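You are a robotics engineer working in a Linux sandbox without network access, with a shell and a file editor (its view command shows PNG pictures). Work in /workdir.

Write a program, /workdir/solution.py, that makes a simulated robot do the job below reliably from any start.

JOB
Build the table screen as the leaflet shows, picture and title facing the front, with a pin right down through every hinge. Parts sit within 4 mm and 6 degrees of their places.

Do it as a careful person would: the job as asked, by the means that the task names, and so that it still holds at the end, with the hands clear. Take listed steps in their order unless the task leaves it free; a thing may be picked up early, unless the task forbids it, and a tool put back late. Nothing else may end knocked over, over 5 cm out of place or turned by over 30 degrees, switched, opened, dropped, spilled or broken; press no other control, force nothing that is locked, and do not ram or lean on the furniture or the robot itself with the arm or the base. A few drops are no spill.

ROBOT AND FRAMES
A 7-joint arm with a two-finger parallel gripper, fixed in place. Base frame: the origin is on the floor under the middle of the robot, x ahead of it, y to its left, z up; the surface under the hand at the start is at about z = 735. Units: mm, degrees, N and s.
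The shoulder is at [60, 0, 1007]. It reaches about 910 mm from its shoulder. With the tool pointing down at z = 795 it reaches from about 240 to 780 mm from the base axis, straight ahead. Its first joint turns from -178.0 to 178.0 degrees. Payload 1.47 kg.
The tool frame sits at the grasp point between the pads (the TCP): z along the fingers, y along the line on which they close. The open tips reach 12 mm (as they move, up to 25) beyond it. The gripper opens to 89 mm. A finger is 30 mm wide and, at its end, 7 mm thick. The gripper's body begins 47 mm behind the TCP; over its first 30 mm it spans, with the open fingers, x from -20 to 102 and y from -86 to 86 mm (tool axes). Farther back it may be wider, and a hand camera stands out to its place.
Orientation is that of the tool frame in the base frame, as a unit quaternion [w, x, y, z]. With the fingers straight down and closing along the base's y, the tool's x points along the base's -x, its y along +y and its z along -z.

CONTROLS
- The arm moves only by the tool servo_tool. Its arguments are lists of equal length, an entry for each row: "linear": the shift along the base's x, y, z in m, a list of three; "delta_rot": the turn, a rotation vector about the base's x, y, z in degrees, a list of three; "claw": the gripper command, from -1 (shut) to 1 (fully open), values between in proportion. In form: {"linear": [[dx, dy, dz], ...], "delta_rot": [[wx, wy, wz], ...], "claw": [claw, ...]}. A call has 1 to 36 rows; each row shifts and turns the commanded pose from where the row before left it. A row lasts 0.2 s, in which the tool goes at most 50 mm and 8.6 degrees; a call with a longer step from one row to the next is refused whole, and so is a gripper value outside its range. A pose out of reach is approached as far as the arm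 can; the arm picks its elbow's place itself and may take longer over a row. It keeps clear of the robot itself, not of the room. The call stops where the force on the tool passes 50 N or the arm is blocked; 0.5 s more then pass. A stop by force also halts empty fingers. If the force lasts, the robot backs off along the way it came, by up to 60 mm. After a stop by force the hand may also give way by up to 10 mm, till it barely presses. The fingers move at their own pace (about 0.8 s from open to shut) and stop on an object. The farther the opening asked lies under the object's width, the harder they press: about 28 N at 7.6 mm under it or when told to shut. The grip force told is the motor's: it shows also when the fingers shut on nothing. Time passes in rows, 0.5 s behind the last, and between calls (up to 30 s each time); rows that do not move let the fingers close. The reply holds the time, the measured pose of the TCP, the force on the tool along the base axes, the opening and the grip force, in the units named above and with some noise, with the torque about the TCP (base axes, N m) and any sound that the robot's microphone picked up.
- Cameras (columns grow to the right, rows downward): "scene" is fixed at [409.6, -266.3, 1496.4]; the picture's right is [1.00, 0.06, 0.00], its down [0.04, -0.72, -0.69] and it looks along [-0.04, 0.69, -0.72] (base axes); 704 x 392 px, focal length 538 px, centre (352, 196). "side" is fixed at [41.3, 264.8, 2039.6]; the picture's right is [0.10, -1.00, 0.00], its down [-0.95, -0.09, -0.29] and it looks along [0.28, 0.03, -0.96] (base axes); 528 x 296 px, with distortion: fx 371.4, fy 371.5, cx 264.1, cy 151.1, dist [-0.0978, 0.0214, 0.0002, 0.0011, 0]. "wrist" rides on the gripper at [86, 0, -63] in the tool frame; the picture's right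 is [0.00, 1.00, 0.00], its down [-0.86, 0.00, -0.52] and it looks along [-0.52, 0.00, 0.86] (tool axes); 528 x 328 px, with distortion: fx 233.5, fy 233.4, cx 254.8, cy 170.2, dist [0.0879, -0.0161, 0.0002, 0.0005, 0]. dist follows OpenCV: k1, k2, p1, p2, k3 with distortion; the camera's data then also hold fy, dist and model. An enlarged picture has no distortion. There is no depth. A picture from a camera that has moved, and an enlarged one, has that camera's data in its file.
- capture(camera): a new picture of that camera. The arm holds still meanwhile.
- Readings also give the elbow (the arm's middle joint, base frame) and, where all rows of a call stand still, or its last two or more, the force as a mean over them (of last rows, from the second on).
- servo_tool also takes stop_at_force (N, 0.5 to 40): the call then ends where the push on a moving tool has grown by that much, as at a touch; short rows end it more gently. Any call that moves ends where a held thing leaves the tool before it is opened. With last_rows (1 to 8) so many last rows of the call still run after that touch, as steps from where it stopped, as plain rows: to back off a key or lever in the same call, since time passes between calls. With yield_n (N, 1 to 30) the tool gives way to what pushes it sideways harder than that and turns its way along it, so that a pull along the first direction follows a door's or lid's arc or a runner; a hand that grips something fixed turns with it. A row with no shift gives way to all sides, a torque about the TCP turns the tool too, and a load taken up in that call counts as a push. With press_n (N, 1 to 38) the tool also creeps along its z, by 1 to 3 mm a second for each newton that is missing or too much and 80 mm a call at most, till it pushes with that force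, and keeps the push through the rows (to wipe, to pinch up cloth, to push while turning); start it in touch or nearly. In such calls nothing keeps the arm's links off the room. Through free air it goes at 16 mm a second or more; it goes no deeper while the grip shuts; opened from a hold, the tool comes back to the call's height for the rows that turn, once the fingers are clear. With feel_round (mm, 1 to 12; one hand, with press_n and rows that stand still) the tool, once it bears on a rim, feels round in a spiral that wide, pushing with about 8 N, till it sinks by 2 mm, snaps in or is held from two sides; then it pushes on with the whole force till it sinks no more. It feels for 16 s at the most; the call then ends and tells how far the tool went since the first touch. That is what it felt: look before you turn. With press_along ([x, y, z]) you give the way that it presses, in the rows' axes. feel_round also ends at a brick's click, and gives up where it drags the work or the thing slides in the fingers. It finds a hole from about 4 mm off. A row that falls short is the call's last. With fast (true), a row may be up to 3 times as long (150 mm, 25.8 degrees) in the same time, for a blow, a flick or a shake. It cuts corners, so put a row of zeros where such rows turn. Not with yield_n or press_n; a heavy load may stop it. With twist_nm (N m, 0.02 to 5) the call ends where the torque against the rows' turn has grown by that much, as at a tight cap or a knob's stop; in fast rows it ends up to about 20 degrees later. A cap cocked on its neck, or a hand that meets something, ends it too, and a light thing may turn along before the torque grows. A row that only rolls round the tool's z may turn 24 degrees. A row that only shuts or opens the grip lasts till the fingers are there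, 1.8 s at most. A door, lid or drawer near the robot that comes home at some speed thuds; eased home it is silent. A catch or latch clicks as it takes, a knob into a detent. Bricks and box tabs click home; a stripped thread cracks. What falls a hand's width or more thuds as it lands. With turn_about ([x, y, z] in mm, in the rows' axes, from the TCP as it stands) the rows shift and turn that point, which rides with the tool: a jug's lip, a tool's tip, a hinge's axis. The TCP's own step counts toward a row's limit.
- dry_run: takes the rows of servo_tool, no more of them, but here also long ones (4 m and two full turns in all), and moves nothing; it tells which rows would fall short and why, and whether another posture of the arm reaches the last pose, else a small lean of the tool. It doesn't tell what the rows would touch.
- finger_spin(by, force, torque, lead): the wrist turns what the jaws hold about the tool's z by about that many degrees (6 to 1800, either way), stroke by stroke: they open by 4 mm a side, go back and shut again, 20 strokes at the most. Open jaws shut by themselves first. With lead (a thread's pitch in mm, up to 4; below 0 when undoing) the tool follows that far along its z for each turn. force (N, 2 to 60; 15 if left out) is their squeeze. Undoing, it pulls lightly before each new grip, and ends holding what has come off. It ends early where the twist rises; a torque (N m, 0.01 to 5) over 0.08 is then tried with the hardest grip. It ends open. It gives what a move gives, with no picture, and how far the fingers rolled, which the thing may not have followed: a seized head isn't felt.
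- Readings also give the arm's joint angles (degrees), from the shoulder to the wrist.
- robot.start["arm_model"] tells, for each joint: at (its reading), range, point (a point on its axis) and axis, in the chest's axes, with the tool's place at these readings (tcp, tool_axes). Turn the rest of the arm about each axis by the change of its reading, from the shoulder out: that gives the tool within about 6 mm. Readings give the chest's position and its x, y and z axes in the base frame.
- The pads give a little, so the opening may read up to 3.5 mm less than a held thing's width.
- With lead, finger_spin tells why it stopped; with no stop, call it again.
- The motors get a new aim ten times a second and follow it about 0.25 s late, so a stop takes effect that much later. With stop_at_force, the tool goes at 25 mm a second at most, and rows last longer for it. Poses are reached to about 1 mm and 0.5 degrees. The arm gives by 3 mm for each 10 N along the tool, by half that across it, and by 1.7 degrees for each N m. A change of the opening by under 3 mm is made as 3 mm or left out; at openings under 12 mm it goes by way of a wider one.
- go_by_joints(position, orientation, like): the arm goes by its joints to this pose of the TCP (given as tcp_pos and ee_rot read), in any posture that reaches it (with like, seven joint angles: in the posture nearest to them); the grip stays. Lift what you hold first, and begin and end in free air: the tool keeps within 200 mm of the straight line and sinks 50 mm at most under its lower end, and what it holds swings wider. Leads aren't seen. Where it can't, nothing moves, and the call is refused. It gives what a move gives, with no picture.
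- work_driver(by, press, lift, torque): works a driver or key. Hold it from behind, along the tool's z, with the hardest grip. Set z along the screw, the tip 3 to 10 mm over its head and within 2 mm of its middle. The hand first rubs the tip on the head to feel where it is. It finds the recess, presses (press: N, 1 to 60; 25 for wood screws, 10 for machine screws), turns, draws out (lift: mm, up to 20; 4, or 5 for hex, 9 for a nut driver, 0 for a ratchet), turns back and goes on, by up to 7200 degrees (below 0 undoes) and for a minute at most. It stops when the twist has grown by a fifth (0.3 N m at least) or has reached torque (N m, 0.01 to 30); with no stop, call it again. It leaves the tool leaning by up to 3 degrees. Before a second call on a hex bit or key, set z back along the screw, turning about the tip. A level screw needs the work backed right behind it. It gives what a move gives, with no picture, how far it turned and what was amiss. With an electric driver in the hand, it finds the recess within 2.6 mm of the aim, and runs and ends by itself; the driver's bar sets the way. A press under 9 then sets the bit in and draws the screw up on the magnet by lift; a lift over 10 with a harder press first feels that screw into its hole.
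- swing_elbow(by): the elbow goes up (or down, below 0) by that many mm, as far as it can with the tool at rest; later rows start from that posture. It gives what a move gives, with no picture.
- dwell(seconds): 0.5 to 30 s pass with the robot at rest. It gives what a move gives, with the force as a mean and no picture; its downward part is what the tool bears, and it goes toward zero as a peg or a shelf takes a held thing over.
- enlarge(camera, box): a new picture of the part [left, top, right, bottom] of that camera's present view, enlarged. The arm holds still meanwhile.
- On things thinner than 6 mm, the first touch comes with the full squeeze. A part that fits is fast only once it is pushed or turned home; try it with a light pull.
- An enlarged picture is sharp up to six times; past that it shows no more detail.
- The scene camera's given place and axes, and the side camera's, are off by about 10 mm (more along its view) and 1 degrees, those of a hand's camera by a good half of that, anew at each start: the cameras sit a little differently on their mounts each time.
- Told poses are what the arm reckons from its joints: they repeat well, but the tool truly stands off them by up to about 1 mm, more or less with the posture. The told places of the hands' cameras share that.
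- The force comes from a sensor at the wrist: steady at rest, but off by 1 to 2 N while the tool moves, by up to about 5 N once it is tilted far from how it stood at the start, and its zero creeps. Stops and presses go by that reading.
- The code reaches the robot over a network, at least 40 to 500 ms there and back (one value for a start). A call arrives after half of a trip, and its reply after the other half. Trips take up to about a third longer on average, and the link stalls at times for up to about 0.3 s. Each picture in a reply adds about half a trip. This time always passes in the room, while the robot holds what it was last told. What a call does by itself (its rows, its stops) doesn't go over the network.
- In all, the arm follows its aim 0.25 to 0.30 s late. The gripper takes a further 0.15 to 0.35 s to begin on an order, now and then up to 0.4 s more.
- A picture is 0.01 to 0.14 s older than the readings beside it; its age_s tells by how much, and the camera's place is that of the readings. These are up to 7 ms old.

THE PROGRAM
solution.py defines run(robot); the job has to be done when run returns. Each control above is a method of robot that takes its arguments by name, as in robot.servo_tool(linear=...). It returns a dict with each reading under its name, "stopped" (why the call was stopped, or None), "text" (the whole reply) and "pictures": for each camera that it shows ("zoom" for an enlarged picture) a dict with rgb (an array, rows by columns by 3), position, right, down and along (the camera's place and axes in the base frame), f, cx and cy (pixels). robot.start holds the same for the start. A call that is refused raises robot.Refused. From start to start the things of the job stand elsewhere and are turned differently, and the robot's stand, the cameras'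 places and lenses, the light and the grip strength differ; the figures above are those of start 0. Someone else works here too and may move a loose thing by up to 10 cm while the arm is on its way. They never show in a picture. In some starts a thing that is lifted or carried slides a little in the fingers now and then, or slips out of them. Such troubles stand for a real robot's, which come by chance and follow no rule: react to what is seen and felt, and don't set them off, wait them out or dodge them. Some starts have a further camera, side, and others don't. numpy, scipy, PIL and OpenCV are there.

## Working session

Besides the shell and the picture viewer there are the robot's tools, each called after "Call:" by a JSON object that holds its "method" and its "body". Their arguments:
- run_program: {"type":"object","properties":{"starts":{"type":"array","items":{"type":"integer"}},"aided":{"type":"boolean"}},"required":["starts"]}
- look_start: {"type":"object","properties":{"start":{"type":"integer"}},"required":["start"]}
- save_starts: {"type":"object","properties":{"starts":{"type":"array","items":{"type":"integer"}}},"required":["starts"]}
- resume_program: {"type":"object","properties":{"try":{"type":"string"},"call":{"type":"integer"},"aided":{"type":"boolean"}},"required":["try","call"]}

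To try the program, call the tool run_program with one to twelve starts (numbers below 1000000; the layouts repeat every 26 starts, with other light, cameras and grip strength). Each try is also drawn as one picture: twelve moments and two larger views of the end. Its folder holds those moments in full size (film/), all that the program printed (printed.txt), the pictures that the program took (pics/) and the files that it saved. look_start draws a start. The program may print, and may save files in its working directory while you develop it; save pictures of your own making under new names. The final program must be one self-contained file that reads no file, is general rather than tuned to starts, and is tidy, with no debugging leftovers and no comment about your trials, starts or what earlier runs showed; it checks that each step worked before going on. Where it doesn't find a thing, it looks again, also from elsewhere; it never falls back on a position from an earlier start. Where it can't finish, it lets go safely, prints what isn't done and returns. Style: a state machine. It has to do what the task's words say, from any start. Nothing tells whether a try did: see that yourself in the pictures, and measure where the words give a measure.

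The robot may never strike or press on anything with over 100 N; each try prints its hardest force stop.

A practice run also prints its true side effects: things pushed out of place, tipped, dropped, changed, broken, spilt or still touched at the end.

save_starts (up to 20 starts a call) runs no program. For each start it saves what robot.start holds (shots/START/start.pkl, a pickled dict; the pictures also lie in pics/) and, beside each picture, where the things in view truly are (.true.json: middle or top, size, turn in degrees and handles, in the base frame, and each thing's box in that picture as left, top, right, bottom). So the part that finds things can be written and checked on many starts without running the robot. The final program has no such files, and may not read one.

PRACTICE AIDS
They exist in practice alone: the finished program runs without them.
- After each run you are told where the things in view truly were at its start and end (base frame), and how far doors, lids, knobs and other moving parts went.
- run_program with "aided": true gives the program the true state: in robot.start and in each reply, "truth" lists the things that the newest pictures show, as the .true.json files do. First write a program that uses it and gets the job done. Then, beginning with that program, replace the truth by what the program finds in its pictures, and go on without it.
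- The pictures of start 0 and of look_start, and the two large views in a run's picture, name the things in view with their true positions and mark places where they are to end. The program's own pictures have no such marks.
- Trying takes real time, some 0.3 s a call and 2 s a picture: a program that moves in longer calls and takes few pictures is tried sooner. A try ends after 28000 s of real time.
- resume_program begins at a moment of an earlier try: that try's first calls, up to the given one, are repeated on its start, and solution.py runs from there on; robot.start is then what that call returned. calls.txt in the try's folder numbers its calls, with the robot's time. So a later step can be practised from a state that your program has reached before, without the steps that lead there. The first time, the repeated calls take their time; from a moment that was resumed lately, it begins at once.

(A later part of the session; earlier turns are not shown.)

```bash
cd /workdir && cat src/50_parts.py && cat mk.py ed.py x_fall.py
```

```text
# ---------------------------------------------------------------- how each kind of part is handled

class Part:
    """One step of the leaflet.  Each kind of part gives these class values, in its own frame:

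    body, holder        bounds of the part and of the holder that it comes in
    stands_at, yaws     the height of its frame over the board, and the turns to look for, in the holder
    sights              the sides from which it is looked at
    vague, free         the doubt in its pose there, before and in the fit of its edges
    sure, alike         the agreement of its edges and the likeness that it takes to believe a sighting
    thickness, opening  the gap of the fingers on it, and before they take it
    leans               how the hand may lean in that grasp
    in_hand             the point and radius to look at while it is held
    loose, slides       the doubt in its pose in the fingers; how far it may have slid down
    depth, clearance    how deep it goes into its seat; how high over that it is held first
    probes              the offsets at which it is tried, till it goes in
    rests, roam         the attitudes and heights that it may have after a fall; the doubt in them
    variants            the turns that look much the same
    pinches             where a fallen one can be taken: (point, the hand's yaw, width)
    lays, holder_yaws   the tips in which it may be laid down; the turns in which it fits a holder
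    """

    def __init__(self, name, seat):
        self.name, self.seat = name, seat
        self.placed, self.lost, self.tries = False, False, 0
        self.pose = self.home = None        # where it was last seen; where it stood in its holder
        self.grip = self.width = None       # its pose in the tool's frame and the fingers' gap, while held
        self.berths = []                    # where it can be set down from that grip


FLIPS = turn([(0, 0, 0), (0, 0, 180), (0, 180, 0), (180, 0, 0)])
ALL_ROUND = np.arange(0, 360, 15)


class Leaf(Part):
    body, holder = grid([-33, 33], [-6, 6], [0, 113]), grid([-23, 23], [-9, 9], [0, 12])
    stands_at, yaws, sights = 0.0, ALL_ROUND, (-35,)
    vague, free, sure, alike = (5, 5, 0, 0, 0, 8), (3, 3, 0.2, 3, 0.3, 3), 0.62, 0.72
    thickness, opening, leans = 5.0, 30.0, (0, -5, 5, -10, 10, -15, 15, -20, 20, -25, 25)
    in_hand = ((26, 0, 72), 46)
    loose, slides = ((0.15, 0.7, 4, 0.3, 0.1, 0.4), (3, 0.7, 4, 0.3, 3, 0.4)), np.arange(0, 28, 3)
    depth, clearance = SOCKET_DEPTH, 25.0
    probes = ((0, 0), (0, 0), (2, 0), (-2, 0), (0, 1.8), (0, -1.8), (4, 0))
    rests = ((attitudes_of(ALL_ROUND, 0 * EX), (62, 76, 92)),
             (attitudes_of(ALL_ROUND, 90 * EX, -90 * EX), (4, 12, 22, 34)),
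             (attitudes_of(ALL_ROUND, 90 * EY, -90 * EY), (23, 40, 53)))
    roam, variants = (5, 6, 5, 9, 7, 9), FLIPS
    lays, holder_yaws = (90 * EX, -90 * EX, 90 * EY, -90 * EY), (0, 180)

    def __init__(self, index):
        super().__init__(COLOURS[index] + " leaf", LEAF_SEATS[index])
        self.aside = np.array([7, -10 if index % 2 else 10, 0])     # away from its neighbour
        self.shape, self.held_shape = leaf_shape(COLOURS[index]), held_leaf_shape(COLOURS[index])
        self.bare = self.rough = leaf_shape(COLOURS[index], bare=True)
        left, right = 9.0 * (index > 0), 9.0 * (index < 5)          # the knuckles stand out by so much
        self.pinches = [((-left / 2, 0, 78), 90, 45.8 + left), ((0, 0, 88), 0, 6.4), ((-left / 2, 0, 98), 90, 45.8 + left),
                        ((right / 2, 0, 45), 90, 45.8 + right), ((right / 2, 0, 24), 90, 45.8 + right), ((0, 0, 36), 0, 6.4)]

    @staticmethod
    def grasp(lean):
        return Pose((0, 0, LEAF_HEIGHT - 8), tool_axes(0, lean))


class Pin(Part):
    body, holder = grid([-8, 8], [-8, 8], [-PIN_SHAFT, PIN_HEAD]), grid([-48, 48], [-12, 12], [-10, 0])
    stands_at, yaws, sights = PIN_RACK_HEIGHT, (0,), (0, 110)
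    vague, free, sure, alike = (5, 5, 0, 0, 0, 0), (3, 3, 0.1, 0.01, 0.01, 0.01), 0.55, 0.62
    thickness, opening, leans = 15.0, 32.0, (0,)
    in_hand = ((0, 0, -33), 48)
    loose, slides = ((1.5, 0.7, 4, 0.01, 0.01, 0.01),), (0, 3, 6, 9)
    depth, clearance = PIN_SHAFT, 20.0
    probes = ((0, 0), (0, 0), (2.5, 0), (-2.5, 0), (5, 0), (-5, 0))
    rests = ((np.eye(3)[None], (-5, 7, 15, 24, 37)),)
    roam, variants = (4, 4, 5, 0, 0, 0), attitudes_of(range(0, 360, 2), *np.outer(range(62, 116, 4), EX))
    pinches = (((0, 0, 4.5), 90, 14.8), ((0, 0, -20), 90, 3.2), ((0, 0, -45), 90, 3.2))
    lays, holder_yaws = (86 * EX,), ALL_ROUND
    aside, bare = np.zeros(3), pin_shape(bare=True)
    shape = held_shape = rough = pin_shape()

    def __init__(self, index):
        super().__init__(f"pin {index + 1}", PIN_SEATS[index])
        self.index = index

    @staticmethod
    def grasp(lean):
        return Pose((0, 0, 26.5), tool_axes(0, lean))


class Title(Part):
    body, holder = grid([-30, 30], [-2.5, 2.5], [0, 25]), grid([-37, 37], [-8, 8], [0, 9])
    stands_at, yaws, sights = 0.0, np.arange(0, 360, 10), (-60,)
    vague, free, sure, alike = (10, 5, 0, 0, 0, 8), (3, 3, 0.2, 1, 0.2, 3), 0.65, 0.8
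    thickness, opening, leans = 60.0, 76.0, (15,)
    in_hand = ((0, 0, 12), 32)
    loose, slides = ((0.7, 0.7, 3, 0.5, 0.4, 0.4),), (0, 2.5, 5, 7.5, 10)
    depth, clearance = TITLE_SOCKET_DEPTH, 14.0
    probes = ((0, 0), (0, 0), (0, -1.3), (0, 1.3), (2, 0), (-2, 0), (0, -2.6), (0, 2.6))
    rests = ((attitudes_of(ALL_ROUND, 0 * EX), (12, 20, 29)),
             (attitudes_of(ALL_ROUND, 90 * EX, -90 * EX), (2, 7, 19, 30)))
    roam, variants = (5, 6, 5, 9, 7, 9), FLIPS
    pinches = (((0, 0, 19), 90, 59.6), ((0, 0, 12), 90, 59.6), ((0, 0, 6), 90, 59.6))
    lays, holder_yaws = (-90 * EX, 90 * EX), (0, 180)
    aside, shape = -6 * EY, title_shape()
    held_shape = bare = rough = title_shape(bare=True)

    def __init__(self):
        super().__init__("title plate", TITLE_SEAT)

    @staticmethod
    def grasp(lean):
        R = tool_axes(-90, lean)
        return Pose(14.5 * EZ - 20 * R[:, 2], R)
import sys,dev
dev.build('solution.py',open('devhook.py').read()+''.join(open(f).read() for f in sys.argv[2:]) if sys.argv[1]=='dev' else '')
compile(open('solution.py').read(),'s','exec')
def sub(f,a,b,n=1):
    s=open(f).read(); assert a in s,(f,a[:60]); open(f,'w').write(s.replace(a,b) if n==0 else s.replace(a,b,n))
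def between(f,a,b,new):
    s=open(f).read(); i=s.index(a); j=s.index(b,i+1) if b else len(s); open(f,'w').write(s[:i]+new+s[j:])
G,SH,V,A,P,J=['src/'+x for x in ('10_geometry.py','20_shapes.py','30_vision.py','40_arm.py','50_parts.py','60_job.py')]

def run(robot):
    j = _D['job'] = Job(_Proxy(robot)); arm = j.arm
    rng = np.random.default_rng(int(abs(robot.start['pictures']['wrist']['rgb'].astype(int).sum())) + SEED)
    victims = {}
    for names, k in VICTIMS:
        for n in rng.choice(names, k, replace=False): victims[j.parts[n].name] = 1
    carry0 = Job.carry
    def carry(self):
        part = self.part
        if not victims.pop(part.name, 0): return carry0(self)
        tgt = self.hover(self.plinth @ part.seat, part.aside) @ part.grip.inverse(); lv = self.carry_level
        f = rng.choice([0, rng.uniform(0.1, 0.9)], p=[0.4, 0.6])
        if f == 0: arm.move(drawn_in(arm.aim.shifted(np.r_[rng.normal(0, 4, 2), rng.uniform(5, 70)])))
        else:
            arm.rise(lv); a = arm.aim
            arm.move(drawn_in(at_level(Pose(a.p + f * (tgt.p - a.p), a.R @ turn(rng.normal(0, 2, 3))), lv)))
        _n('DROP', part.name, self.plinth.inverse()((arm.pose @ part.grip).p))
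        arm.grip(80, 8); arm.rise(self.free_level + 40); arm.grip(0)
        raise Trouble('dropped')
    Job.carry = carry
    if STOP is not None:
        choose0 = Job.choose
        def choose(self):
            return None if not victims and self.part.placed else choose0(self)
        Job.choose = choose
    try: j.run()
    except Exception: _n(_tb.format_exc()); raise
    finally:
        open('notes.txt', 'w').write('\n'.join(_notes) + '\n'); c = j.arm.camera
        _pk.dump(dict(pics=_D['pics'], mount=_ps(c.mount), grey=c.grey, plinth=j.plinth and _ps(j.plinth)), open('log.pkl', 'wb'))
```

```bash
cd /workdir && cat src/10_geometry.py src/20_shapes.py
```

```text
"""Builds the table screen: six leaves into the plinth, five hinge pins, the title plate.

Lengths are in mm and angles in degrees.  Every part has a frame with x along its width,
y toward its back and z up.  The hand camera is calibrated on the plinth, and all places
come from fitting the parts' shapes to its pictures.
"""
from dataclasses import dataclass

import cv2
import numpy as np
from scipy.optimize import least_squares
from scipy.spatial.transform import Rotation

EX, EY, EZ = np.eye(3)


# ---------------------------------------------------------------- geometry

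def turn(vector):
    return Rotation.from_rotvec(np.asarray(vector, float), degrees=True).as_matrix()


def turn_vector(matrix):
    return Rotation.from_matrix(matrix).as_rotvec(degrees=True)


def unit(v):
    return v / np.maximum(np.linalg.norm(v, axis=-1, keepdims=True), 1e-9)


def heading(v):
    return float(np.degrees(np.arctan2(v[1], v[0])))


def toward(angle):
    return turn(angle * EZ) @ EX


def wrap(angle):
    return (angle + 180) % 360 - 180


def grid(*axes):
    return np.stack(np.meshgrid(*axes, indexing="ij"), -1).reshape(-1, len(axes)).astype(float)


def span(reach, step):
    return np.arange(-round(reach / step), round(reach / step) + 1) * float(step)


def block(step, *ranges):
    """Points that fill a box, about `step` apart."""
    return grid(*(np.linspace(low, high, max(2, round((high - low) / step) + 1)) for low, high in ranges))


def attitudes_of(yaws, *tips):
    """Every way to tip a thing by one of these rotation vectors and then to turn it about the upright."""
    return np.array([turn(yaw * EZ) @ turn(tip) for tip in tips for yaw in yaws])


class Pose:
    """A rigid placement.  Calling it maps points out of its own frame."""

    def __init__(self, p=(0, 0, 0), R=np.eye(3)):
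        self.p, self.R = np.array(p, float), np.array(R, float)

    def __call__(self, points):
        return np.asarray(points, float) @ self.R.T + self.p

    def __matmul__(self, other):
        return Pose(self(other.p), self.R @ other.R)

    def inverse(self):
        return Pose(-self.R.T @ self.p, self.R.T)

    def shifted(self, by):
        return Pose(self.p + by, self.R)

    def nudged(self, step, pivot=np.zeros(3)):
        """Shifted by step[:3] and turned by step[3:] about pivot, all in its own frame."""
        R = turn(step[3:])
        return self @ Pose(step[:3] + pivot - R @ pivot, R)

    def turned(self, angle):
        return self @ Pose(R=turn(angle * EZ))

    def upright(self):
        return Pose(self.p, turn(self.yaw * EZ))

    @property
    def yaw(self):
        return heading(self.R[:, 0])

    @property
    def tilt(self):
        return float(np.degrees(np.arccos(np.clip(self.R[2, 2], -1, 1))))
# ---------------------------------------------------------------- the parts

COLOURS = ("purple", "blue", "teal", "green", "orange", "red")   # the leaflet's order, from the left

# Hue of each material as (log R/G, log B/G), with the slate of the plinth as grey.
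HUES = {
    "purple": [(0.25, 0.39), (0.22, 0.18)], "blue": [(-0.15, 0.41), (-0.02, 0.3)],
    "teal": [(-0.45, -0.03), (-0.25, -0.09)], "green": [(-0.42, -0.53), (-0.25, -0.5)],
    "orange": [(0.55, -0.56), (0.62, -0.94)], "red": [(0.75, -0.16), (0.5, -0.15)],
    "brass": [(0.25, -0.86), (0.22, -0.7)], "wood": [(0.24, -0.39), (0.3, -0.45)],
    "grey": [(0.05, -0.11), (0.0, 0.02)],
}
METAL = ("brass", "grey")   # as a signal: how far a hue lies from the second toward the first

# The plinth's frame lies in the plane of the sockets' rims; the other frames are at the
# foot of a leaf or of the title, and under the head of a pin.
BOARD_LEVEL, TABLE_LEVEL = -30.0, -42.0
SOCKET_DEPTH, TITLE_SOCKET_DEPTH = 12.0, 7.0
LEAF_HEIGHT, KNUCKLE_X, KNUCKLE_SPLIT = 112.0, 28.0, 62.0
PIN_SHAFT, PIN_HEAD, PIN_RACK_HEIGHT = 79.0, 13.0, 82.0
SOCKETS = [Pose(((i - 2.5) * 50.75, 12, 0), turn((25 if i % 2 else -25) * EZ)) for i in range(6)]
TITLE_SOCKET = Pose((0, -33, -5))
LEAF_SEATS = [socket.shifted(-SOCKET_DEPTH * EZ) for socket in SOCKETS]
PIN_SEATS = [Pose(seat((-KNUCKLE_X, 0, LEAF_HEIGHT))) for seat in LEAF_SEATS[1:]]
TITLE_SEAT = TITLE_SOCKET.shifted(-TITLE_SOCKET_DEPTH * EZ)
RIMS = [(socket, 17.1, 5.64) for socket in SOCKETS] + [(TITLE_SOCKET, 33.1, 5.1)]


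@dataclass
class Piece:
    """A convex set of points whose outline shows as a fall of `signal`; without one it only hides others."""
    points: np.ndarray
    signal: object
    facing: np.ndarray = None   # given for a flat mark, which shows from that side only


@dataclass
class Probe:
    """Points at which `signal` is high (weight above 0) or low (below 0)."""
    points: np.ndarray
    signal: str
    weight: float
    facing: np.ndarray = None


@dataclass
class Shape:
    pieces: list
    probes: list
    middle: np.ndarray
    radius: float
    material: object = None     # the signal by which it is first spotted
    flat: bool = False          # hard to tell when seen edge on


def rod(x, *profile):
    """A body of revolution about the upright through (x, 0), from (radius, z) pairs."""
    a = np.radians(np.arange(0, 360, 10))
    return np.vstack([np.c_[x + r * np.cos(a), r * np.sin(a), np.full(len(a), z)] for r, z in profile])


def border(half_x, half_y, step):
    """Points round a level rectangle."""
    xs, ys = (np.linspace(-h, h, max(2, int(2 * h / step) + 1)) for h in (half_x, half_y))
    return np.vstack([grid(xs, [-half_y, half_y], [0]), grid([-half_x, half_x], ys, [0])])


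def plinth_shape():
    slab = -13 * EZ
    return Shape(
        [Piece(at(grid([-x, x], [-y, y], [0])), "light", EZ) for at, x, y in RIMS],
        [Probe(border(178, 54, 25) + slab, "light", 1), Probe(border(163, 41, 25) + slab, "light", -1),
         Probe(np.vstack([at(border(x - 1, y - 1, 8)) for at, x, y in RIMS]), "light", 1),
         Probe(np.vstack([at(border(x + 5, y + 5, 10)) for at, x, y in RIMS[:6]]), "light", -1)],
        np.zeros(3), 180)


def leaf_shape(colour, bare=False):
    """A leaf in a holder or socket; a bare one also shows its tab."""
    pieces = [Piece(grid([-22.9, 22.9], [-2.5, 2.5], [13, LEAF_HEIGHT]), METAL),
              Piece(grid([-14, 14], [-2.5, 2.5], [0, 13]), METAL) if bare else Piece(grid([-21, 21], [-4, 4], [0, 13]), None)]
    ring = np.vstack([grid([-26, 26], [0], np.linspace(20, 105, 6)), grid([-15, 0, 15], [0], [6, 118])])
    probes = [Probe(ring, colour, -1)]
    if bare:
        probes += [Probe(grid([-9, 0, 9], [0], [4, 9]), "brass", 0.15), Probe(grid([-9, 0, 9], [0], [117, 122]), "brass", -0.15)]
    for side in (-1, 1):
        pieces.append(Piece(grid([-21.2, 21.2], [2.5 * side], [15.5, 110]), (colour, "brass"), side * EY))
        probes.append(Probe(grid([-18, 0, 18], [2.5 * side], np.linspace(20, 105, 6)), colour, 1, side * EY))
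    upper, lower = (KNUCKLE_SPLIT + 1, LEAF_HEIGHT), (13, KNUCKLE_SPLIT)
    for x, (low, top), spare, there in ((-KNUCKLE_X, upper, lower, colour != COLOURS[0]),
                                        (KNUCKLE_X, lower, upper, colour != COLOURS[-1])):
        if there:
            pieces += [Piece(rod(x, (3.9, low), (3.9, top)), METAL), Piece(rod(x, (2.1, top - 1.1)), "dark", EZ)]
        probes += [Probe(grid([x * 1.04], [0], np.linspace(low + 6, top - 6, 5)), "brass", 0.2 if there else -0.1),
                   Probe(grid([x * 1.04], [0], np.linspace(spare[0] + 12, spare[1] - 12, 4)), "brass", -0.1)]
    return Shape(pieces, probes, 62 * EZ, 62, colour, flat=True)


def held_leaf_shape(colour):
    """What tells the place of a leaf that is seen edge on from its right: its lower end, bore and upper corner."""
    glint = np.vstack([grid([22], [-2.4, 2.4], [LEAF_HEIGHT + 0.15]), grid([23.1], [-2.4, 2.4], [LEAF_HEIGHT - 0.65])])
    pieces = [Piece(glint, "light", unit(EX + EZ))]
    if colour == COLOURS[-1]:
        pieces += [Piece(grid([20, 22.9], [-2.5, 2.5], [13, 20]), METAL),
                   Piece(grid([0, 22.9], [-2.6, 2.6], [19, 100]), None)]
    else:
        pieces += [Piece(rod(KNUCKLE_X, (3.9, 13), (3.9, 16)), METAL),
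                   Piece(rod(KNUCKLE_X, (4, 18), (4, KNUCKLE_SPLIT)), None),
                   Piece(rod(KNUCKLE_X, (2.1, KNUCKLE_SPLIT - 1.1)), "dark", EZ)]
    return Shape(pieces, [], 62 * EZ, 62)


def pin_shape(bare=False):
    """A pin that hangs by its head; a bare one also shows its shaft."""
    head = Piece(rod(0, (7.4, 0), (7.4, 8), (6.9, 10.6), (5.9, 12.3), (3, PIN_HEAD)), METAL)
    inside = rod(0, (5, 3), (5, 9))[::4]
    if not bare:
        return Shape([head], [Probe(inside, "brass", 1), Probe(rod(0, (14, 6))[::2], "brass", -1)], 6 * EZ, 12, "brass")
    along = np.linspace(-72, -8, 17)
    return Shape(
        [head, Piece(rod(0, (1.6, 0), (1.6, 5 - PIN_SHAFT), (0.5, -PIN_SHAFT)), "line")],
        [Probe(inside, "brass", 0.4), Probe(np.vstack([grid([-13, 13], [0], [0, 6, 12]), grid([0], [0], [19])]), "brass", -0.4),
         Probe(grid([0], [0], along), "line", 0.7), Probe(grid([-6, 6], [0], along), "line", -0.5),
         Probe(grid([0], [0], along), "brass", -0.5)],
        6 * EZ, 80)


def title_shape(bare=False):
    """The title plate in its holder or socket, or bare."""
    xs = np.linspace(-24, 24, 7)
    pieces = [Piece(grid([-29.7, 29.7], [-2, 2], [0 if bare else 9, 24.7]), METAL),
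              Piece(grid([-28, 28], [-2], [8, 23.4]), METAL[::-1], -EY)]
    if bare:
        ring = np.vstack([grid(xs, [0], [-6, 31]), grid([-36, 36], [0], [4, 12, 20])])
        probes = [Probe(ring, "brass", -0.7), Probe(grid(xs, [2], [3, 9, 15, 21]), "brass", 1, EY),
                  Probe(grid(xs, [-2], [2, 5.5]), "brass", 1, -EY), Probe(grid(xs, [-2], [12, 19]), "brass", -0.7, -EY)]
        return Shape(pieces, probes, 12 * EZ, 34, "brass", flat=True)
    pieces.append(Piece(grid([-31, 31], [-3, 3], [0, 9]), None))
    ring = np.vstack([grid(xs, [0], [33]), grid([-42, 42], [0], [4, 14, 24]), grid(xs, [-13, 13], [0])])
    probes = [Probe(grid(np.linspace(-28, 28, 15), [0], [24.7]), METAL, 0.7),
              Probe(ring, METAL, -0.7), Probe(ring, "wood", -0.7)]
    for side in (-1, 1):
        holder = grid(np.linspace(-34, 34, 11), [7 * side], [3, 7])
        probes += [Probe(holder, "wood", 0.7, side * EY), Probe(holder, METAL, -0.6 * side, side * EY),
                   Probe(grid(xs, [2 * side], [14, 19]), METAL, 0.6 * side, side * EY)]
    return Shape(pieces, probes, 16 * EZ, 34, METAL, flat=True)


PLINTH = plinth_shape()
SLAB = Shape([], [Probe(border(158, 33, 25), "shade", 1), Probe(grid(span(175, 25), [-62, 62], [0]), "shade", -1),
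                  Probe(grid([-188, 188], span(40, 20), [0]), "shade", -0.5)], np.zeros(3), 180)
```

```bash
cd /workdir && cat src/30_vision.py
```

```text
# ---------------------------------------------------------------- vision

def told_pose(picture):
    axes = np.array([picture["right"], picture["down"], picture["along"]], float).T
    return Pose(picture["position"], Rotation.from_matrix(axes).as_matrix())


def finger_reach(gap):
    """How far the finger tips stand beyond the TCP at this opening."""
    return float(np.interp(gap, (30, 60, 89), (25, 20, 12)))


class Camera:
    """What is known of a camera: its pose on its carrier and the hue that grey has in it."""

    def __init__(self, mount):
        self.mount, self.grey = mount, np.zeros(2)


class View:
    """One picture.  `carrier` is the pose of what the camera is mounted on."""

    def __init__(self, picture, camera, carrier=Pose()):
        self.camera, self.carrier = camera, carrier
        self.f, self.centre = picture["f"], np.array([picture["cx"], picture["cy"]], float)
        rgb = np.ascontiguousarray(picture["rgb"])
        if picture.get("dist") is not None:
            matrix = np.array([[self.f, 0, self.centre[0]], [0, self.f, self.centre[1]], [0, 0, 1]])
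            maps = cv2.initUndistortRectifyMap(matrix, np.array(picture["dist"], float), None, matrix,
                                               rgb.shape[1::-1], cv2.CV_32FC1)
            rgb = cv2.remap(rgb, *maps, cv2.INTER_LINEAR, borderMode=cv2.BORDER_REPLICATE)
        self.rgb = cv2.GaussianBlur(rgb.astype(np.float32), (0, 0), 0.8) + 5
        self.maps = {}
        self.clear = np.zeros(rgb.shape[:2], np.uint8)
        self.clear[2:-2, 2:-2] = 1

    @property
    def pose(self):
        return self.carrier @ self.camera.mount

    def project(self, points, pose=None):
        pose = pose or self.pose
        q = (points - pose.p) @ pose.R
        return q[..., :2] / np.maximum(q[..., 2:], 5) * self.f + self.centre

    def on_level(self, pixels, z):
        """Where the rays through these pixels meet the level z."""
        rays = np.c_[(pixels - self.centre) / self.f, np.ones(len(pixels))] @ self.pose.R.T
        return self.pose.p + rays * ((z - self.pose.p[2]) / np.minimum(rays[:, 2], -0.05))[:, None]

    def paint(self, image, points, value):
        hull = cv2.convexHull(self.project(points).clip(-3e4, 3e4).round().astype(np.int32))
        cv2.fillConvexPoly(image, hull, value)

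    def hide(self, points):
        self.paint(self.clear, points, 0)

    def hide_shape(self, shape, pose):
        for piece in shape.pieces:
            if piece.facing is None:
                self.hide(pose(piece.points))

    def hide_fingers(self, gap):
        for side in (-1, 1):
            for back, outer in ((-0.5, 9), (13, 17), (30, 30)):
                self.hide(self.carrier(grid([-15.5, 15.5], side * (gap / 2 + np.array([0.3, outer])),
                                            [-30, finger_reach(gap) - back])))

    def read(self, image, pixels):
        x = np.clip(pixels[..., 0] + 0.5, 0, image.shape[1] - 1).astype(np.intp)
        y = np.clip(pixels[..., 1] + 0.5, 0, image.shape[0] - 1).astype(np.intp)
        return image[y, x]

    def hue(self):
        return np.log(self.rgb[..., ::2] / self.rgb[..., 1:2]) - self.camera.grey.astype(np.float32)

    def map(self, signal):
        """An image of brightness, of thin lines, of a material's share, or of the hue between two materials."""
        if signal not in self.maps:
            if signal in ("light", "dark", "shade"):
                light = np.log(0.6 * self.rgb[..., 0] + 0.4 * self.rgb[..., 1])
                below = np.percentile(light, 75) - light
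                self.maps.update(light=light, dark=-light, shade=np.clip(below / 0.3 - 1.2, 0, 1))
            elif signal == "line":
                ground = cv2.medianBlur(self.rgb.clip(0, 255).astype(np.uint8), 19).astype(np.float32)
                self.maps[signal] = cv2.GaussianBlur(np.clip(abs(np.log(self.rgb / ground)).max(-1) / 0.2, 0, 1), (0, 0), 1)
            elif signal in HUES:
                hue = self.hue()
                gaps = np.array([np.minimum(*(((hue - np.float32(h)) ** 2).sum(-1) for h in hues))
                                 for hues in HUES.values()])
                shares = np.exp((gaps.min(0) - gaps) / 0.025)
                self.maps.update(zip(HUES, shares / shares.sum(0)))
            else:
                way = np.subtract(HUES[signal[0]][0], HUES[signal[1]][0])
                self.maps[signal] = self.hue() @ np.float32(way / (way @ way))
        return self.maps[signal]


def likeness(shape, views, places, axes):
    """How well the pictures agree with the shape at each of many poses; about 1 at best."""
    total, weight = np.zeros(len(places)), np.full(len(places), 0.1)
    axes = np.broadcast_to(axes, (len(places), 3, 3))
    for view in views:
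        sight = np.einsum("ni,nij->nj", unit(view.pose.p - places - axes @ shape.middle), axes)
        score, shown = 0, 1
        for probe in shape.probes:
            pixels = view.project(places[:, None] + probe.points @ axes.transpose(0, 2, 1))
            clear = view.read(view.clear, pixels)
            count = clear.sum(1, dtype=float)
            mean = (view.read(view.map(probe.signal), pixels) * clear).sum(1) / np.maximum(count, 1)
            score = score + probe.weight * mean * (1 if probe.facing is None else sight @ probe.facing > 0)
            if abs(probe.weight) >= 0.7:
                shown = np.minimum(shown, count / len(probe.points))
        trust = np.clip(2.5 * shown - 1, 0, 1) * (np.clip(4 * abs(sight[:, 1]) - 0.2, 0, 1) if shape.flat else 1)
        total, weight = total + trust * score, weight + trust
    return total / weight


def candidates(shape, views, spots, attitudes, count, apart):
    """The best distinct (likeness, pose) pairs with the shape's middle at one of `spots`."""
    if not len(spots):
        return []
    scores = np.array([likeness(shape, views, spots - R @ shape.middle, R) for R in attitudes])
    best, found = scores.max(0), []
    while len(found) < count and best.max() > 0.1:
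        k = best.argmax()
        R = attitudes[scores[:, k].argmax()]
        found.append((best[k], Pose(spots[k] - R @ shape.middle, R)))
        best[np.linalg.norm(spots - spots[k], axis=1) < apart] = 0
    return found


def settle(shape, views, pose, spread):
    """Climbs to the likest pose nearby.  `spread` is the doubt in the shape's six freedoms."""
    random = np.random.default_rng(0)
    spread = np.array(spread, float) + 1e-3
    mean, cover = np.zeros(6), np.diag(spread ** 2)
    for _ in range(9):
        steps = random.multivariate_normal(mean, cover, 700)
        axes = pose.R @ turn(steps[:, 3:])
        scores = likeness(shape, views, pose(shape.middle + steps[:, :3]) - axes @ shape.middle, axes)
        best = steps[np.argsort(scores - 0.002 * ((steps / spread) ** 2).sum(1))[-50:]]
        mean, cover = best.mean(0), 0.2 * cover + 0.8 * np.cov(best.T)
    pose = pose.nudged(mean, shape.middle)
    return float(likeness(shape, views, pose.p[None], pose.R)[0]), pose


def outline(piece, pose, view):
    """Points of the piece, in its own frame, along its outline, with the outward normals in the picture."""
    pixels = view.project(pose(piece.points))
    a = cv2.convexHull(pixels.astype(np.float32), returnPoints=False)[:, 0]
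    b = np.roll(a, -1)
    sides = pixels[b] - pixels[a]
    ends = np.r_[0, np.cumsum(np.linalg.norm(sides, axis=1))]
    count = int(np.clip(ends[-1] / 4, 24, 120))
    at = np.interp((np.arange(count) + 0.5) / count * ends[-1], ends, np.arange(len(ends)))
    k, share = at.astype(int), at[:, None] % 1
    return piece.points[a[k]] * (1 - share) + piece.points[b[k]] * share, unit(sides[k, ::-1] * (1, -1))


@dataclass
class Edges:
    """Points of a shape with the places and normals of the edges found for them in one view."""
    view: View
    points: np.ndarray
    pixels: np.ndarray
    normals: np.ndarray
    sought: int

    def misses(self, pose, camera=None):
        return ((self.view.project(pose(self.points), camera) - self.pixels) * self.normals).sum(1)


def along_lines(image, pixels, normals, steps):
    lines = (pixels[:, None] + steps[:, None] * normals[:, None]).astype(np.float32)
    return cv2.remap(image, lines, None, cv2.INTER_LINEAR, borderMode=cv2.BORDER_REPLICATE)


def sharpened(view, pixels, normals):
    """Moves edge points to where the colour changes fastest between what lies on either side."""
    steps = span(3, 0.5)
    colours = along_lines(view.rgb, pixels, normals, steps)
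    change = np.gradient(np.einsum("nsc,nc->ns", colours, colours[:, -1] - colours[:, 0]), axis=1)
    weights = np.maximum(change, 0) ** 3 * np.exp(-steps ** 2 / 8)
    return pixels + normals * (weights @ steps / (weights.sum(1) + 1e-6))[:, None]


def find_edges(shape, pose, view, reach):
    """Looks for the shape's edges up to `reach` mm from where the pose puts them."""
    solid = np.zeros_like(view.clear)
    for piece in shape.pieces:
        if piece.facing is None:
            view.paint(solid, pose(piece.points), 1)
    eye, rows, sought = pose.inverse()(view.pose.p), [np.zeros((0, 7))], 0
    for piece in shape.pieces:
        sight = eye - piece.points.mean(0)
        if piece.signal is None or (piece.facing is not None and unit(sight) @ piece.facing < 0.1):
            continue
        points, normals = outline(piece, pose, view)
        pixels = view.project(pose(points))
        shown = view.read(view.clear, pixels + 2 * normals) & view.read(view.clear, pixels)
        if piece.facing is None:
            shown &= 1 - view.read(solid, pixels + 3 * normals)
        steps = span(reach * view.f / np.linalg.norm(sight) + 1.5, 0.75)
        fall = -np.gradient(along_lines(view.map(piece.signal), pixels, normals, steps), steps, axis=1)
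        fall *= along_lines(view.clear, pixels, normals, steps) * (1 - 0.5 * (steps / steps[-1]) ** 2)
        pixels = sharpened(view, pixels + steps[fall.argmax(1), None] * normals, normals)
        rows.append(np.c_[points, pixels, normals][(shown > 0) & (fall.max(1) > 0.04)])
        sought += int(shown.sum())
    rows = np.vstack(rows)
    return Edges(view, rows[:, :3], rows[:, 3:5], rows[:, 5:], sought)


def softened(misses):
    """Residuals whose squares grow only slowly beyond a pixel, so that stray edges do no harm."""
    return np.sign(misses) * np.sqrt(np.log1p(misses ** 2))


def fit(shape, views, pose, spread, reaches=(3, 1.5, 0.8), pivot=np.zeros(3)):
    """Aligns the shape's edges with the pictures.  Gives the share of edges that agree, and the pose."""
    spread, step = np.array(spread, float), np.zeros(6)
    for reach in reaches:
        found = [find_edges(shape, pose.nudged(step, pivot), view, reach) for view in views]
        scale = max(1.0, reach)

        def residuals(x):
            at = pose.nudged(x, pivot)
            return np.concatenate([softened(edges.misses(at) / scale) for edges in found] + [x / spread])
        step = least_squares(residuals, step, x_scale=spread, max_nfev=25).x
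    pose = pose.nudged(step, pivot)
    agreeing = sum((abs(edges.misses(pose)) < 1.5).sum() for edges in found)
    return agreeing / max(20, sum(edges.sought for edges in found)), pose


def calibrate(camera, sightings):
    """Finds the camera's true mount and the plinth's pose from (view, apparent pose) pairs."""
    told, first = camera.mount, sightings[0][1]
    start, x = Pose(first.p, turn(first.yaw * EZ)), np.zeros(10)
    found = [find_edges(PLINTH, pose, view, 0.8) for view, pose in sightings]

    def poses(x):
        return told.nudged(x[:6]), start.nudged(np.r_[x[6:9], 0, 0, x[9]])

    def misses(x):
        mount, plinth = poses(x)
        return np.concatenate([edges.misses(plinth, edges.view.carrier @ mount) for edges in found])
    for scale in (30, 3, 1, 1):
        x = least_squares(lambda x: np.r_[softened(misses(x) / scale), x[:3] / 50, x[3:6] / 5], x).x
        camera.mount, plinth = poses(x)
        if scale < 30:
            found = [find_edges(PLINTH, plinth, view, 0.8) for view, _ in sightings]
    slate = plinth(grid(span(140, 4), [-20, -15, 34, 39], [-13]))
    hues = [view.read(view.hue(), view.project(slate))[view.read(view.clear, view.project(slate)) > 0]
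            for view, _ in sightings]
    camera.grey = camera.grey + np.median(np.vstack(hues), axis=0)
    return (abs(misses(x)) < 1.5).sum() / sum(edges.sought for edges in found), plinth
```

```bash
cd /workdir && cat src/40_arm.py src/55_righting.py; cat devhook.py; cat summ.py nn.py
```

```text
# ---------------------------------------------------------------- the arm

DOWN = np.diag([1.0, -1.0, -1.0])
SHOULDER = np.array([60.0, 0.0, 1007.0])
FULL_GAP = 88.8
SURFACE = 735.0         # about the height of the table
HIGH = SURFACE + 330    # at this height the hand clears everything on it


class Trouble(Exception):
    """A step did not go as planned."""


def tool_axes(yaw, lean=0.0):
    """Fingers down with the camera on the side `yaw`; the hand leans toward that side by `lean`."""
    return turn(yaw * EZ) @ DOWN @ turn(-lean * EY)


def tool_yaw(R):
    _, _, z, w = Rotation.from_matrix(R @ DOWN).as_quat()
    return wrap(2 * np.degrees(np.arctan2(z, w)))


def tool_tilt(pose):
    return 180 - pose.tilt


def wrist_of(pose):
    """Where the wrist is, from the shoulder, with the tool at this pose."""
    return pose((0, 0, -246.8)) - SHOULDER


def wrist_roll(pose):
    """About what the last joint reads with the tool at this pose."""
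    return wrap(heading(wrist_of(pose)) - tool_yaw(pose.R))


def in_reach(pose):
    wrist = wrist_of(pose)
    return np.hypot(np.hypot(*wrist[:2]) - 76, wrist[2]) < 638


def drawn_in(pose):
    """The pose, brought toward the robot as far as it takes to reach it."""
    for _ in range(100):
        if in_reach(pose):
            break
        pose = pose.shifted(-4 * toward(heading(pose.p - SHOULDER)))
    return pose


def at_level(pose, z):
    return pose.shifted(max(0.0, z - pose.p[2]) * EZ)


class Arm:
    def __init__(self, robot):
        self.robot = robot
        self.note(robot.start)
        self.aim, self.opening = self.pose, FULL_GAP
        self.lens = robot.start["pictures"]["wrist"]
        self.told_mount = self.pose.inverse() @ told_pose(self.lens)
        self.camera = Camera(self.told_mount)

    def note(self, reply):
        w, x, y, z = reply["ee_rot"]
        self.pose = Pose(reply["tcp_pos"], Rotation.from_quat([x, y, z, w]).as_matrix())
        self.gap, self.joints = reply["finger_gap"], reply["joint angles"]
        return reply

    def rows(self, shifts, turns, **options):
        claw = [float(np.clip(2 * self.opening / FULL_GAP - 1, -1, 1))] * len(shifts)
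        return self.note(self.robot.servo_tool(linear=(np.array(shifts) / 1000).tolist(),
                                               delta_rot=np.array(turns).tolist(), claw=claw, **options))["stopped"]

    def grip(self, opening, rest=2):
        self.opening = opening
        self.rows(np.zeros((rest, 3)), np.zeros((rest, 3)))

    def move(self, target, step=40.0, touch=None, spin=None):
        """Goes straight to the pose.  With `touch` (N) it ends at a contact, and tells whether it met one."""
        start, first, last = self.aim, tool_yaw(self.aim.R), tool_yaw(target.R)
        spin = wrap(last - first) if spin is None else spin
        leans = [turn_vector(tool_axes(yaw).T @ pose.R) for yaw, pose in ((first, start), (last, target))]
        size = max(np.linalg.norm(target.p - start.p) / step, (abs(spin) + np.linalg.norm(leans[1] - leans[0])) / 8)
        share = np.linspace(0, 1, int(size if touch else 1.5 * size) + 2)
        if not touch:
            share = np.r_[share ** 2 * (3 - 2 * share), 1]
        axes = [tool_axes(first + spin * s) @ turn(leans[0] + s * (leans[1] - leans[0])) for s in share]
        shifts = np.outer(np.diff(share), target.p - start.p)
        turns = [turn_vector(b @ a.T) for a, b in zip(axes, axes[1:])]
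        for k in range(0, len(shifts), 36):
            stopped = self.rows(shifts[k:k + 36], turns[k:k + 36], **({"stop_at_force": touch} if touch else {}))
            if stopped:
                self.aim = self.pose
                if touch:
                    return True
                raise Trouble(stopped)
        off, twist = self.pose.p - target.p, turn_vector(self.pose.R @ target.R.T)
        if np.linalg.norm(off) > 5 or np.linalg.norm(twist) > 2.5:
            self.aim = self.pose
            raise Trouble("the arm fell short of its aim")
        self.aim = target if touch else Pose(target.p + off / 2, turn(twist / 2) @ target.R)
        return False

    def rise(self, level, step=40.0):
        if self.aim.p[2] < level - 2:
            self.move(drawn_in(at_level(self.aim, level)), step)

    def travel(self, target, level, step=40.0, bound_for=None):
        """Goes to above the pose at a safe level, turning the way that keeps the wrist in its range."""
        self.rise(level, step)
        above = drawn_in(at_level(target, level))
        now = heading(self.aim.p - SHOULDER) - self.joints[6]
        now += wrap(tool_yaw(self.aim.R) - now)
        middle = heading((above.p if bound_for is None else (above.p + bound_for) / 2) - SHOULDER)
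        self.move(above, step, spin=middle + wrap(tool_yaw(above.R) - middle) - now)

    @property
    def twisted(self):
        """Near the end of the wrist's range the servo lets the elbow drift round."""
        return abs(self.joints[2]) > 45

    def swing(self, target):
        """Goes by the joints to high above the pose, into a plain posture."""
        try:
            self.rise(HIGH - 100, 25)
            self.rise(HIGH, 25)
        except Trouble:
            self.note(self.robot.swing_elbow(by=150))
            self.aim = self.pose
            self.rise(HIGH, 25)
        above = drawn_in(at_level(target, HIGH))
        x, y, z, w = Rotation.from_matrix(above.R).as_quat().tolist()
        self.note(self.robot.go_by_joints(position=above.p.tolist(), orientation=[w, x, y, z],
                                          like=[heading(wrist_of(above)), 0, 0, 100, 0, 80, wrist_roll(above)]))
        self.aim = self.pose

    def untwist(self):
        bearing, roll = heading(self.aim.p - SHOULDER), float(np.clip(self.joints[6], -90, 90))
        self.swing(Pose(SHOULDER + 420 * toward(bearing), tool_axes(bearing - roll)))

    def stance(self, point, yaw, lean, distance):
        """The tool's pose from which the hand camera looks at the point."""
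        R = tool_axes(yaw, lean)
        return Pose(point - R @ self.camera.mount((0, 0, distance)), R)

    def look(self, point, radius, fingers=True):
        """A picture from the hand, enlarged to what lies within `radius` of the point."""
        q = (self.pose @ self.camera.mount).inverse()(point)
        size = np.array(self.lens["rgb"].shape[1::-1]) / 2
        half = size * np.clip(self.lens["f"] * radius / max(q[2], 1) / size[1], 1 / 5, 1)
        centre = np.clip(q[:2] / max(q[2], 1) * self.lens["f"] + (self.lens["cx"], self.lens["cy"]), half, 2 * size - half)
        box = np.r_[centre - half, centre + half].round().astype(int).tolist()
        picture = self.robot.enlarge(camera="wrist", box=box)["pictures"]["zoom"]
        view = View(picture, self.camera, Pose(self.pose.p, told_pose(picture).R @ self.told_mount.R.T))
        if fingers:
            view.hide_fingers(self.gap)
        return view
# ---------------------------------------------------------------- righting a fallen part

SPARE = 10.0        # by this much the fingers open wider than a fallen part
MOST_TILT = 63.0    # of the hand


def hand_points(width):
    """All that the hand takes up, in the tool's frame, as it closes on that width."""
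    half = [block(5, (-15, 15), (gap / 2, gap / 2 + outer), (-30, finger_reach(gap) - back))
            for gap in (width, width + SPARE) for back, outer in ((0, 8), (13, 12.5), (35, 24))]
    half += [block(10, (-14, 14), (0, width / 2 + 50), (-80, -28)),                                # linkage
             block(12, (-27, 27), (0, 53), (-90, -45)), block(14, (-41, 41), (0, 55), (-170, -90)),    # palm
             block(10, (66, 105), (0, 19), (-90, -45)), block(10, (30, 80), (0, 8), (-130, -70)),      # camera
             block(12, (-63, -40), (0, 25), (-150, -78)), block(25, (-60, 60), (0, 60), (-330, -170))]
    return np.vstack([np.vstack(half) * (1, side, 1) for side in (-1, 1)])


def comfortable(tool):
    return tool_tilt(tool) <= MOST_TILT and abs(wrist_roll(tool)) < 165 and in_reach(tool.shifted(45 * EZ))


@dataclass
class Plan:
    grasp: Pose     # of the tool, in the part's frame
    width: float
    berths: list    # (the part's pose, how far above that it has to be let go), the best first
    cost: float


class Righting:
    """Plans how to bring a fallen part into a holder, if need be by way of another place to lie."""

    def __init__(self, part, blocks, holders, clearings):
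        self.part, self.holders, self.clearings = part, holders, clearings
        self.hands = {width: hand_points(width) for _, _, width in part.pinches}
        self.heights = np.zeros((2000, 2000), np.float32)
        for points in sorted(blocks, key=lambda points: points[:, 2].max()):
            cv2.fillConvexPoly(self.heights, cv2.convexHull(self.cells(points)), points[:, 2].max())

    @staticmethod
    def cells(points):
        return (points[:, :2] + 1000).round().clip(0, 1999).astype(np.int32)

    def clearance(self, points):
        x, y = self.cells(points).T
        return (points[:, 2] - self.heights[y, x]).min()

    def grasps(self, pose):
        """(grasp, width, cost) of each way to take the part at this pose, with as much of the pads as there is room for."""
        for rank, (point, yaw, width) in enumerate(self.part.pinches):
            for side, lean in grid([0, 180], range(-150, 151, 5)):
                R = tool_axes(yaw + side, lean)
                if tool_tilt(pose @ Pose(R=R)) > MOST_TILT:
                    continue
                lower_corner = np.array([-np.sign(pose.R[2] @ R[:, 0]), 0, 1])
                for inset in (15, 10, 7, 5.5, 4.5, 3.6, 2.8, 2.3, 1.8, 1.2):
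                    grasp = Pose(point - R @ (lower_corner * (np.array([15, 0, finger_reach(width)]) - inset)), R)
                    tool = pose @ grasp
                    if comfortable(tool) and grasp.inverse()(self.part.body)[:, 2].min() > -42 \
                            and self.clearance(tool(self.hands[width])) > -0.3:
                        yield grasp, width, 6 * rank + 10 / inset + (tool_tilt(tool) / 10) ** 2
                        break

    def moves(self, grasps, places, drop):
        """The plans by which the part gets to one of the places and falls by no more than `drop` there."""
        plans = []
        for grasp, width, cost in grasps:
            berths = []
            for place in places:
                tool = place @ grasp
                if comfortable(tool):
                    short = max(0.0, 0.5 - self.clearance(tool(self.hands[width])))
                    if short <= drop:
                        berths.append(((tool_tilt(tool) / 10) ** 2 + (wrist_roll(tool) / 100) ** 4 + short / 3, place, short))
            berths.sort(key=lambda berth: berth[0])
            if berths:
                plans.append(Plan(grasp, width, [berth[1:] for berth in berths], cost + berths[0][0]))
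        return sorted(plans, key=lambda plan: plan.cost)

    def lying_places(self, near):
        """Poses in which the part lies on bare board with room round it, the nearest first."""
        part, attitudes = self.part, attitudes_of(range(0, 360, 30), *self.part.lays)
        room = block(8, *zip(part.body.min(0) - 4, part.body.max(0) + 4))
        for spot in sorted(self.clearings, key=lambda spot: np.linalg.norm(spot - near)):
            for R in attitudes:
                place = Pose(spot - R @ part.body.mean(0), R)
                x, y = self.cells(place(room)).T
                if abs(self.heights[y, x] - spot[2]).max() < 1:
                    yield place.shifted((spot[2] - place(part.body)[:, 2].min()) * EZ)

    def plans(self, pose):
        grasps, drop = list(self.grasps(pose)), self.part.depth - 4.5
        yield from self.moves(grasps, self.holders, drop)[:4]
        for place in self.lying_places(pose.p) if grasps else ():
            plans = self.moves(grasps, [place], 3)
            if plans and self.moves(self.grasps(place), self.holders, drop):
                yield plans[0]


# ======== development hooks ========
import pickle as _pk, sys as _sys, traceback as _tb
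np.set_printoptions(precision=1, suppress=True, linewidth=220)
_D = dict(pics=[], fits=[], truth=None, t=0, job=None)
_notes = []
def _n(*a): _notes.append('%6.1f ' % _D['t'] + ' '.join(str(x) for x in a))
class _Proxy:
    def __init__(s, r): s._r = r; s.start = r.start; s.Refused = r.Refused
    def __getattr__(s, name):
        f = getattr(s._r, name)
        def g(**kw):
            r = f(**kw); _D['t'] = r.get('t', _D['t'])
            if r.get('truth') is not None and r.get('pictures'): _D['truth'] = r['truth']
            if r.get('pictures'): _D['lastpic'] = list(r['pictures'].values())[0]
            std = ('t','tcp_pos','ee_rot','contact_force','moment','finger_gap','gripper_force','joint angles','elbow',"joints allow a turn about the tool's z of",'chest position','chest axes')
            extra = [l[:150] for l in r['text'].split('\n') if l.split(':')[0] not in std and 'mean' not in l and 'changed by as much' not in l and not r.get('pictures')]
            if extra: _n('   TEXT', extra, r.get('joint angles'))
            return r
        return g
def _wrap(cls, name, after):
    f = getattr(cls, name)
    def g(self, *a, **k):
        r = f(self, *a, **k); after(self, r, *a, **k); return r
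    g.__name__ = name; setattr(cls, name, g)
def _rel(a, b): d = a.inverse() @ b; return np.r_[d.p, turn_vector(d.R)]
def _ps(p): return (p.p, p.R)
def _look(arm, v, *a, **k):
    j = _D['job']; p = dict(_D['lastpic']); p['rgb'] = cv2.imencode('.png', p['rgb'])[1]
    v.id = len(_D['pics'])
    _D['pics'].append(dict(pic=p, carrier=_ps(v.carrier), gap=arm.gap, t=_D['t'], truth=_D['truth'], tag=_sys._getframe(2).f_code.co_name.replace('view_from', _sys._getframe(3).f_code.co_name) + ' ' + (j.part.name if j.part else ''), fits=[]))
_wrap(Arm, 'look', _look)
_fit0, _settle0 = fit, settle
def fit(shape, views, pose, *a, **k):
    q, p = _fit0(shape, views, pose, *a, **k)
    for v in views:
        if hasattr(v, 'id'): _D['pics'][v.id]['fits'].append((q, _ps(p), [(c.points, c.signal, c.facing) for c in shape.pieces]))
    _D['fits'].append('%.2f' % q); return q, p
def settle(*a, **k):
    q, p = _settle0(*a, **k); _D['fits'].append('s%.2f' % q); return q, p
def _q(): s = ' '.join(_D['fits'][-24:]); _D['fits'] = []; return '#%d [%s]' % (len(_D['pics']) - 1, s)
def _tr(j, part, pose):
    T = [t for t in _D['truth'] or [] if t['name'].split()[0] in (part.name.split()[0], 'hinge' if part.name[:3] == 'pin' else '')]
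    if not T or pose is None: return ''
    c = {'purple': (4.5, 0, 56), 'red': (-4.5, 0, 56), 'pin': (0, 0, -32), 'title': (0, 0, 12.4)}.get(part.name.split()[0], (0, 0, 56))
    t = min(T, key=lambda t: np.linalg.norm(pose(c) - t['centre'])); return 'TRUE %s tilt %s' % (pose.inverse()(t['centre']) - c, t.get('tilt'))
_wrap(Job, 'find_plinth', lambda j, r: _n('plinth', _q(), j.plinth and j.plinth.p))
_wrap(Job, 'calibrate', lambda j, r: _n('cal', _q(), j.plinth.p, round(j.plinth.yaw, 2), 'he', _rel(j.arm.told_mount, j.arm.camera.mount)))
_wrap(Job, 'survey', lambda j, r: _n('survey', _q()))
_wrap(Job, 'examine', lambda j, r, part, guess, *a, **k: _n('examine', part.name, _q(), j.plinth.inverse()(guess.p), r and _rel(j.plinth, r), _tr(j, part, r)))
_wrap(Job, 'take', lambda j, r, *a: (_D.update(grip0=j.part.grip), j.part.pose.tilt > 1 and _n('TOOK gap', j.arm.gap, j.arm.joints)))
_wrap(Job, 'see_seat', lambda j, r, *a, **k: _n('   measure', _q(), 'slid', _rel(_D['grip0'], j.part.grip), 'seat', _rel(j.plinth @ j.part.seat, r)[:3], _tr(j, j.part, j.arm.pose @ j.part.grip)))
_wrap(Job, 'hold_at', lambda j, r, pose, *a, **k: r and _n('   touch at', _rel(j.plinth @ j.part.seat, j.arm.pose @ j.part.grip)[:3], 'aim', _rel(pose, j.arm.pose @ j.part.grip)[:3]))
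_wrap(Job, 'seen_in_seat', lambda j, r, part, *a, **k: _n('   seen', part.name, _q(), r and round(float(np.linalg.norm(r(part.shape.middle) - (j.plinth @ part.seat)(part.shape.middle))), 1), r and _rel(j.plinth @ part.seat, r), _tr(j, part, r)))
_wrap(Job, 'straighten', lambda j, r, leaf: _n('   STRAIGHTENED', leaf.name))
_wrap(Arm, 'untwist', lambda a, r: _n('UNTWIST', a.joints))
_wrap(Job, 'press_home', lambda j, r, p: _n('   PRESSED', p.name))
_wrap(Job, 'inspect', lambda j, r: _n('inspect', _q()))
_wrap(Job, 'sight_plinth', lambda j, r, g: j.calibrated and _n('SIGHT', _q(), r and _rel(j.plinth, r)))
_wrap(Job, 'strays', lambda j, r: _n('STRAYS', _q(), [tuple(j.plinth.inverse()(p(j.part.rough.middle)).round().astype(int).tolist()) for p in r[:4]]))
_wrap(Job, 'study', lambda j, r, g: _n('STUDY', j.part.name, _q(), j.plinth.inverse()(g(j.part.rough.middle)), r and (j.plinth.inverse()(r(j.part.rough.middle)), round(r.tilt, 1), j.plinth.R.T @ r.R[:, 2], j.plinth.R.T @ r.R[:, 1]), _tr(j, j.part, r)))
_wrap(Job, 'see_bare_grip', lambda j, r: _n('   BARE', _q(), 'slid', _rel(_D['grip0'], j.part.grip), _tr(j, j.part, j.arm.pose @ j.part.grip)))
_wrap(Job, 'set_down', lambda j, r: _n('SETDOWN', j.part.name, j.plinth.inverse()(j.part.pose.p), round(j.part.pose.tilt)))
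_wrap(Arm, 'swing', lambda a, r, t: round(tool_tilt(t)) and _n('   SWING tilt', round(tool_tilt(t)), 'roll', round(wrist_roll(t)), a.joints))
_plans0 = Righting.plans
def _plans(self, pose):
    for p in _plans0(self, pose):
        _n('PLAN', p.width, 'q', p.grasp.p, 'tilt %.0f -> %.0f' % (tool_tilt(pose @ p.grasp), tool_tilt(p.berths[0][0] @ p.grasp)), _D['job'].plinth.inverse()(p.berths[0][0].p), 'lying' * (p.berths[0][0].tilt > 1), 'short %.1f cost %.0f' % (p.berths[0][1], p.cost)); yield p
Righting.plans = _plans
_cand0 = candidates
def candidates(shape, *a):
    r = _cand0(shape, *a); _D['fits'].append('c' + ','.join('%.2f' % s for s, p in r)); return r
_print = print
def print(*a): _n('PRINT', *a); _print(*a)
def run(robot):
    j = _D['job'] = Job(_Proxy(robot))
    try: j.run()
    except Exception: _n(_tb.format_exc()); raise
    finally:
        open('notes.txt', 'w').write('\n'.join(_notes) + '\n'); c = j.arm.camera
        _pk.dump(dict(pics=_D['pics'], mount=_ps(c.mount), grey=c.grey, plinth=j.plinth and _ps(j.plinth)), open('log.pkl', 'wb'))
import sys,glob,re,numpy as np
np.set_printoptions(precision=2,suppress=True,linewidth=200)
arr=lambda s:np.array([float(x) for x in s.split()])
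S={}
for d in sorted(sum([glob.glob('runs/'+a+'*') for a in sys.argv[1:]],[])):
    try: L=open(d+'/notes.txt').read().split('\n')
    except: continue
    print('==',d); part=''; last=''
    for l in L:
        A=re.findall(r'\[([-0-9. e+]*)\]',re.sub(r'#\d+ \[[^\]]*\]','',l)); show=False; w=l.split()
        if len(w)<2: continue
        k=w[1]
        try:
            if k=='examine': part=w[2]; show='None' in l; kind='leaf' if w[3]=='leaf' else part
            if k=='examine' and 'TRUE' in l: S.setdefault('exam '+kind,[]).append(arr(A[-1]))
            if k=='measure':
                sl=arr(A[0]); show=abs(sl).max()>2 or last=='measure'; S.setdefault('slid '+kind+('R' if part=='red' else ''),[]).append(np.r_[sl,arr(A[1])])
                if 'TRUE' in l: S.setdefault('held '+kind+('R' if part=='red' else ''),[]).append(arr(A[-1]))
            if k=='touch': show=abs(arr(A[0])[2])>2.5; S.setdefault('touch '+kind,[]).append(arr(A[0]))
            if k=='seen': show='None' in l or float(re.search(r'\] (\S+) \[',l).group(1))>2
            if k=='cal': S.setdefault('yaw',[]).append([float(re.search(r'\] (\S+) he',l).group(1))])
        except Exception as e: show=True
        if k not in('examine','measure','touch','seen','cal','plinth') and not(k=='survey' and not part) and 'is built' not in l: show=True
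        if k!='touch': last=k
        if show: print(re.sub(r'\s+',' ',re.sub(r'(#\d+) \[[^\]]*\]',r'\1',l) if k!='examine' else l)[:210])
if '-s' in sys.argv:
    for k,r in S.items(): r=np.array(r); print(k,len(r),np.median(r,0),'sd',1.48*np.median(abs(r-np.median(r,0)),0))
import sys,glob,re
for d in sorted(glob.glob('runs/'+sys.argv[1]+'*')):
    print('==',d)
    L=[l for l in open(d+'/notes.txt').read().split('\n') if re.search(sys.argv[2] if len(sys.argv)>2 and sys.argv[2] else r'DROP|PLAN|STUDY|STRAYS|TOOK|BARE|SETDOWN|SWING|PRINT|touch|TEXT|Error|File|PRESSED|inspect',l)]
    for l in L[:int(sys.argv[3]) if len(sys.argv)>3 else 60]: print(re.sub(r'\s+',' ',re.sub(r'array|np.float64','',re.sub(r'(#\d+) \[[^\]]*?(( ?[s\d.-]+){0,8})\]',r'\1 [\2]',l)))[:260])
```

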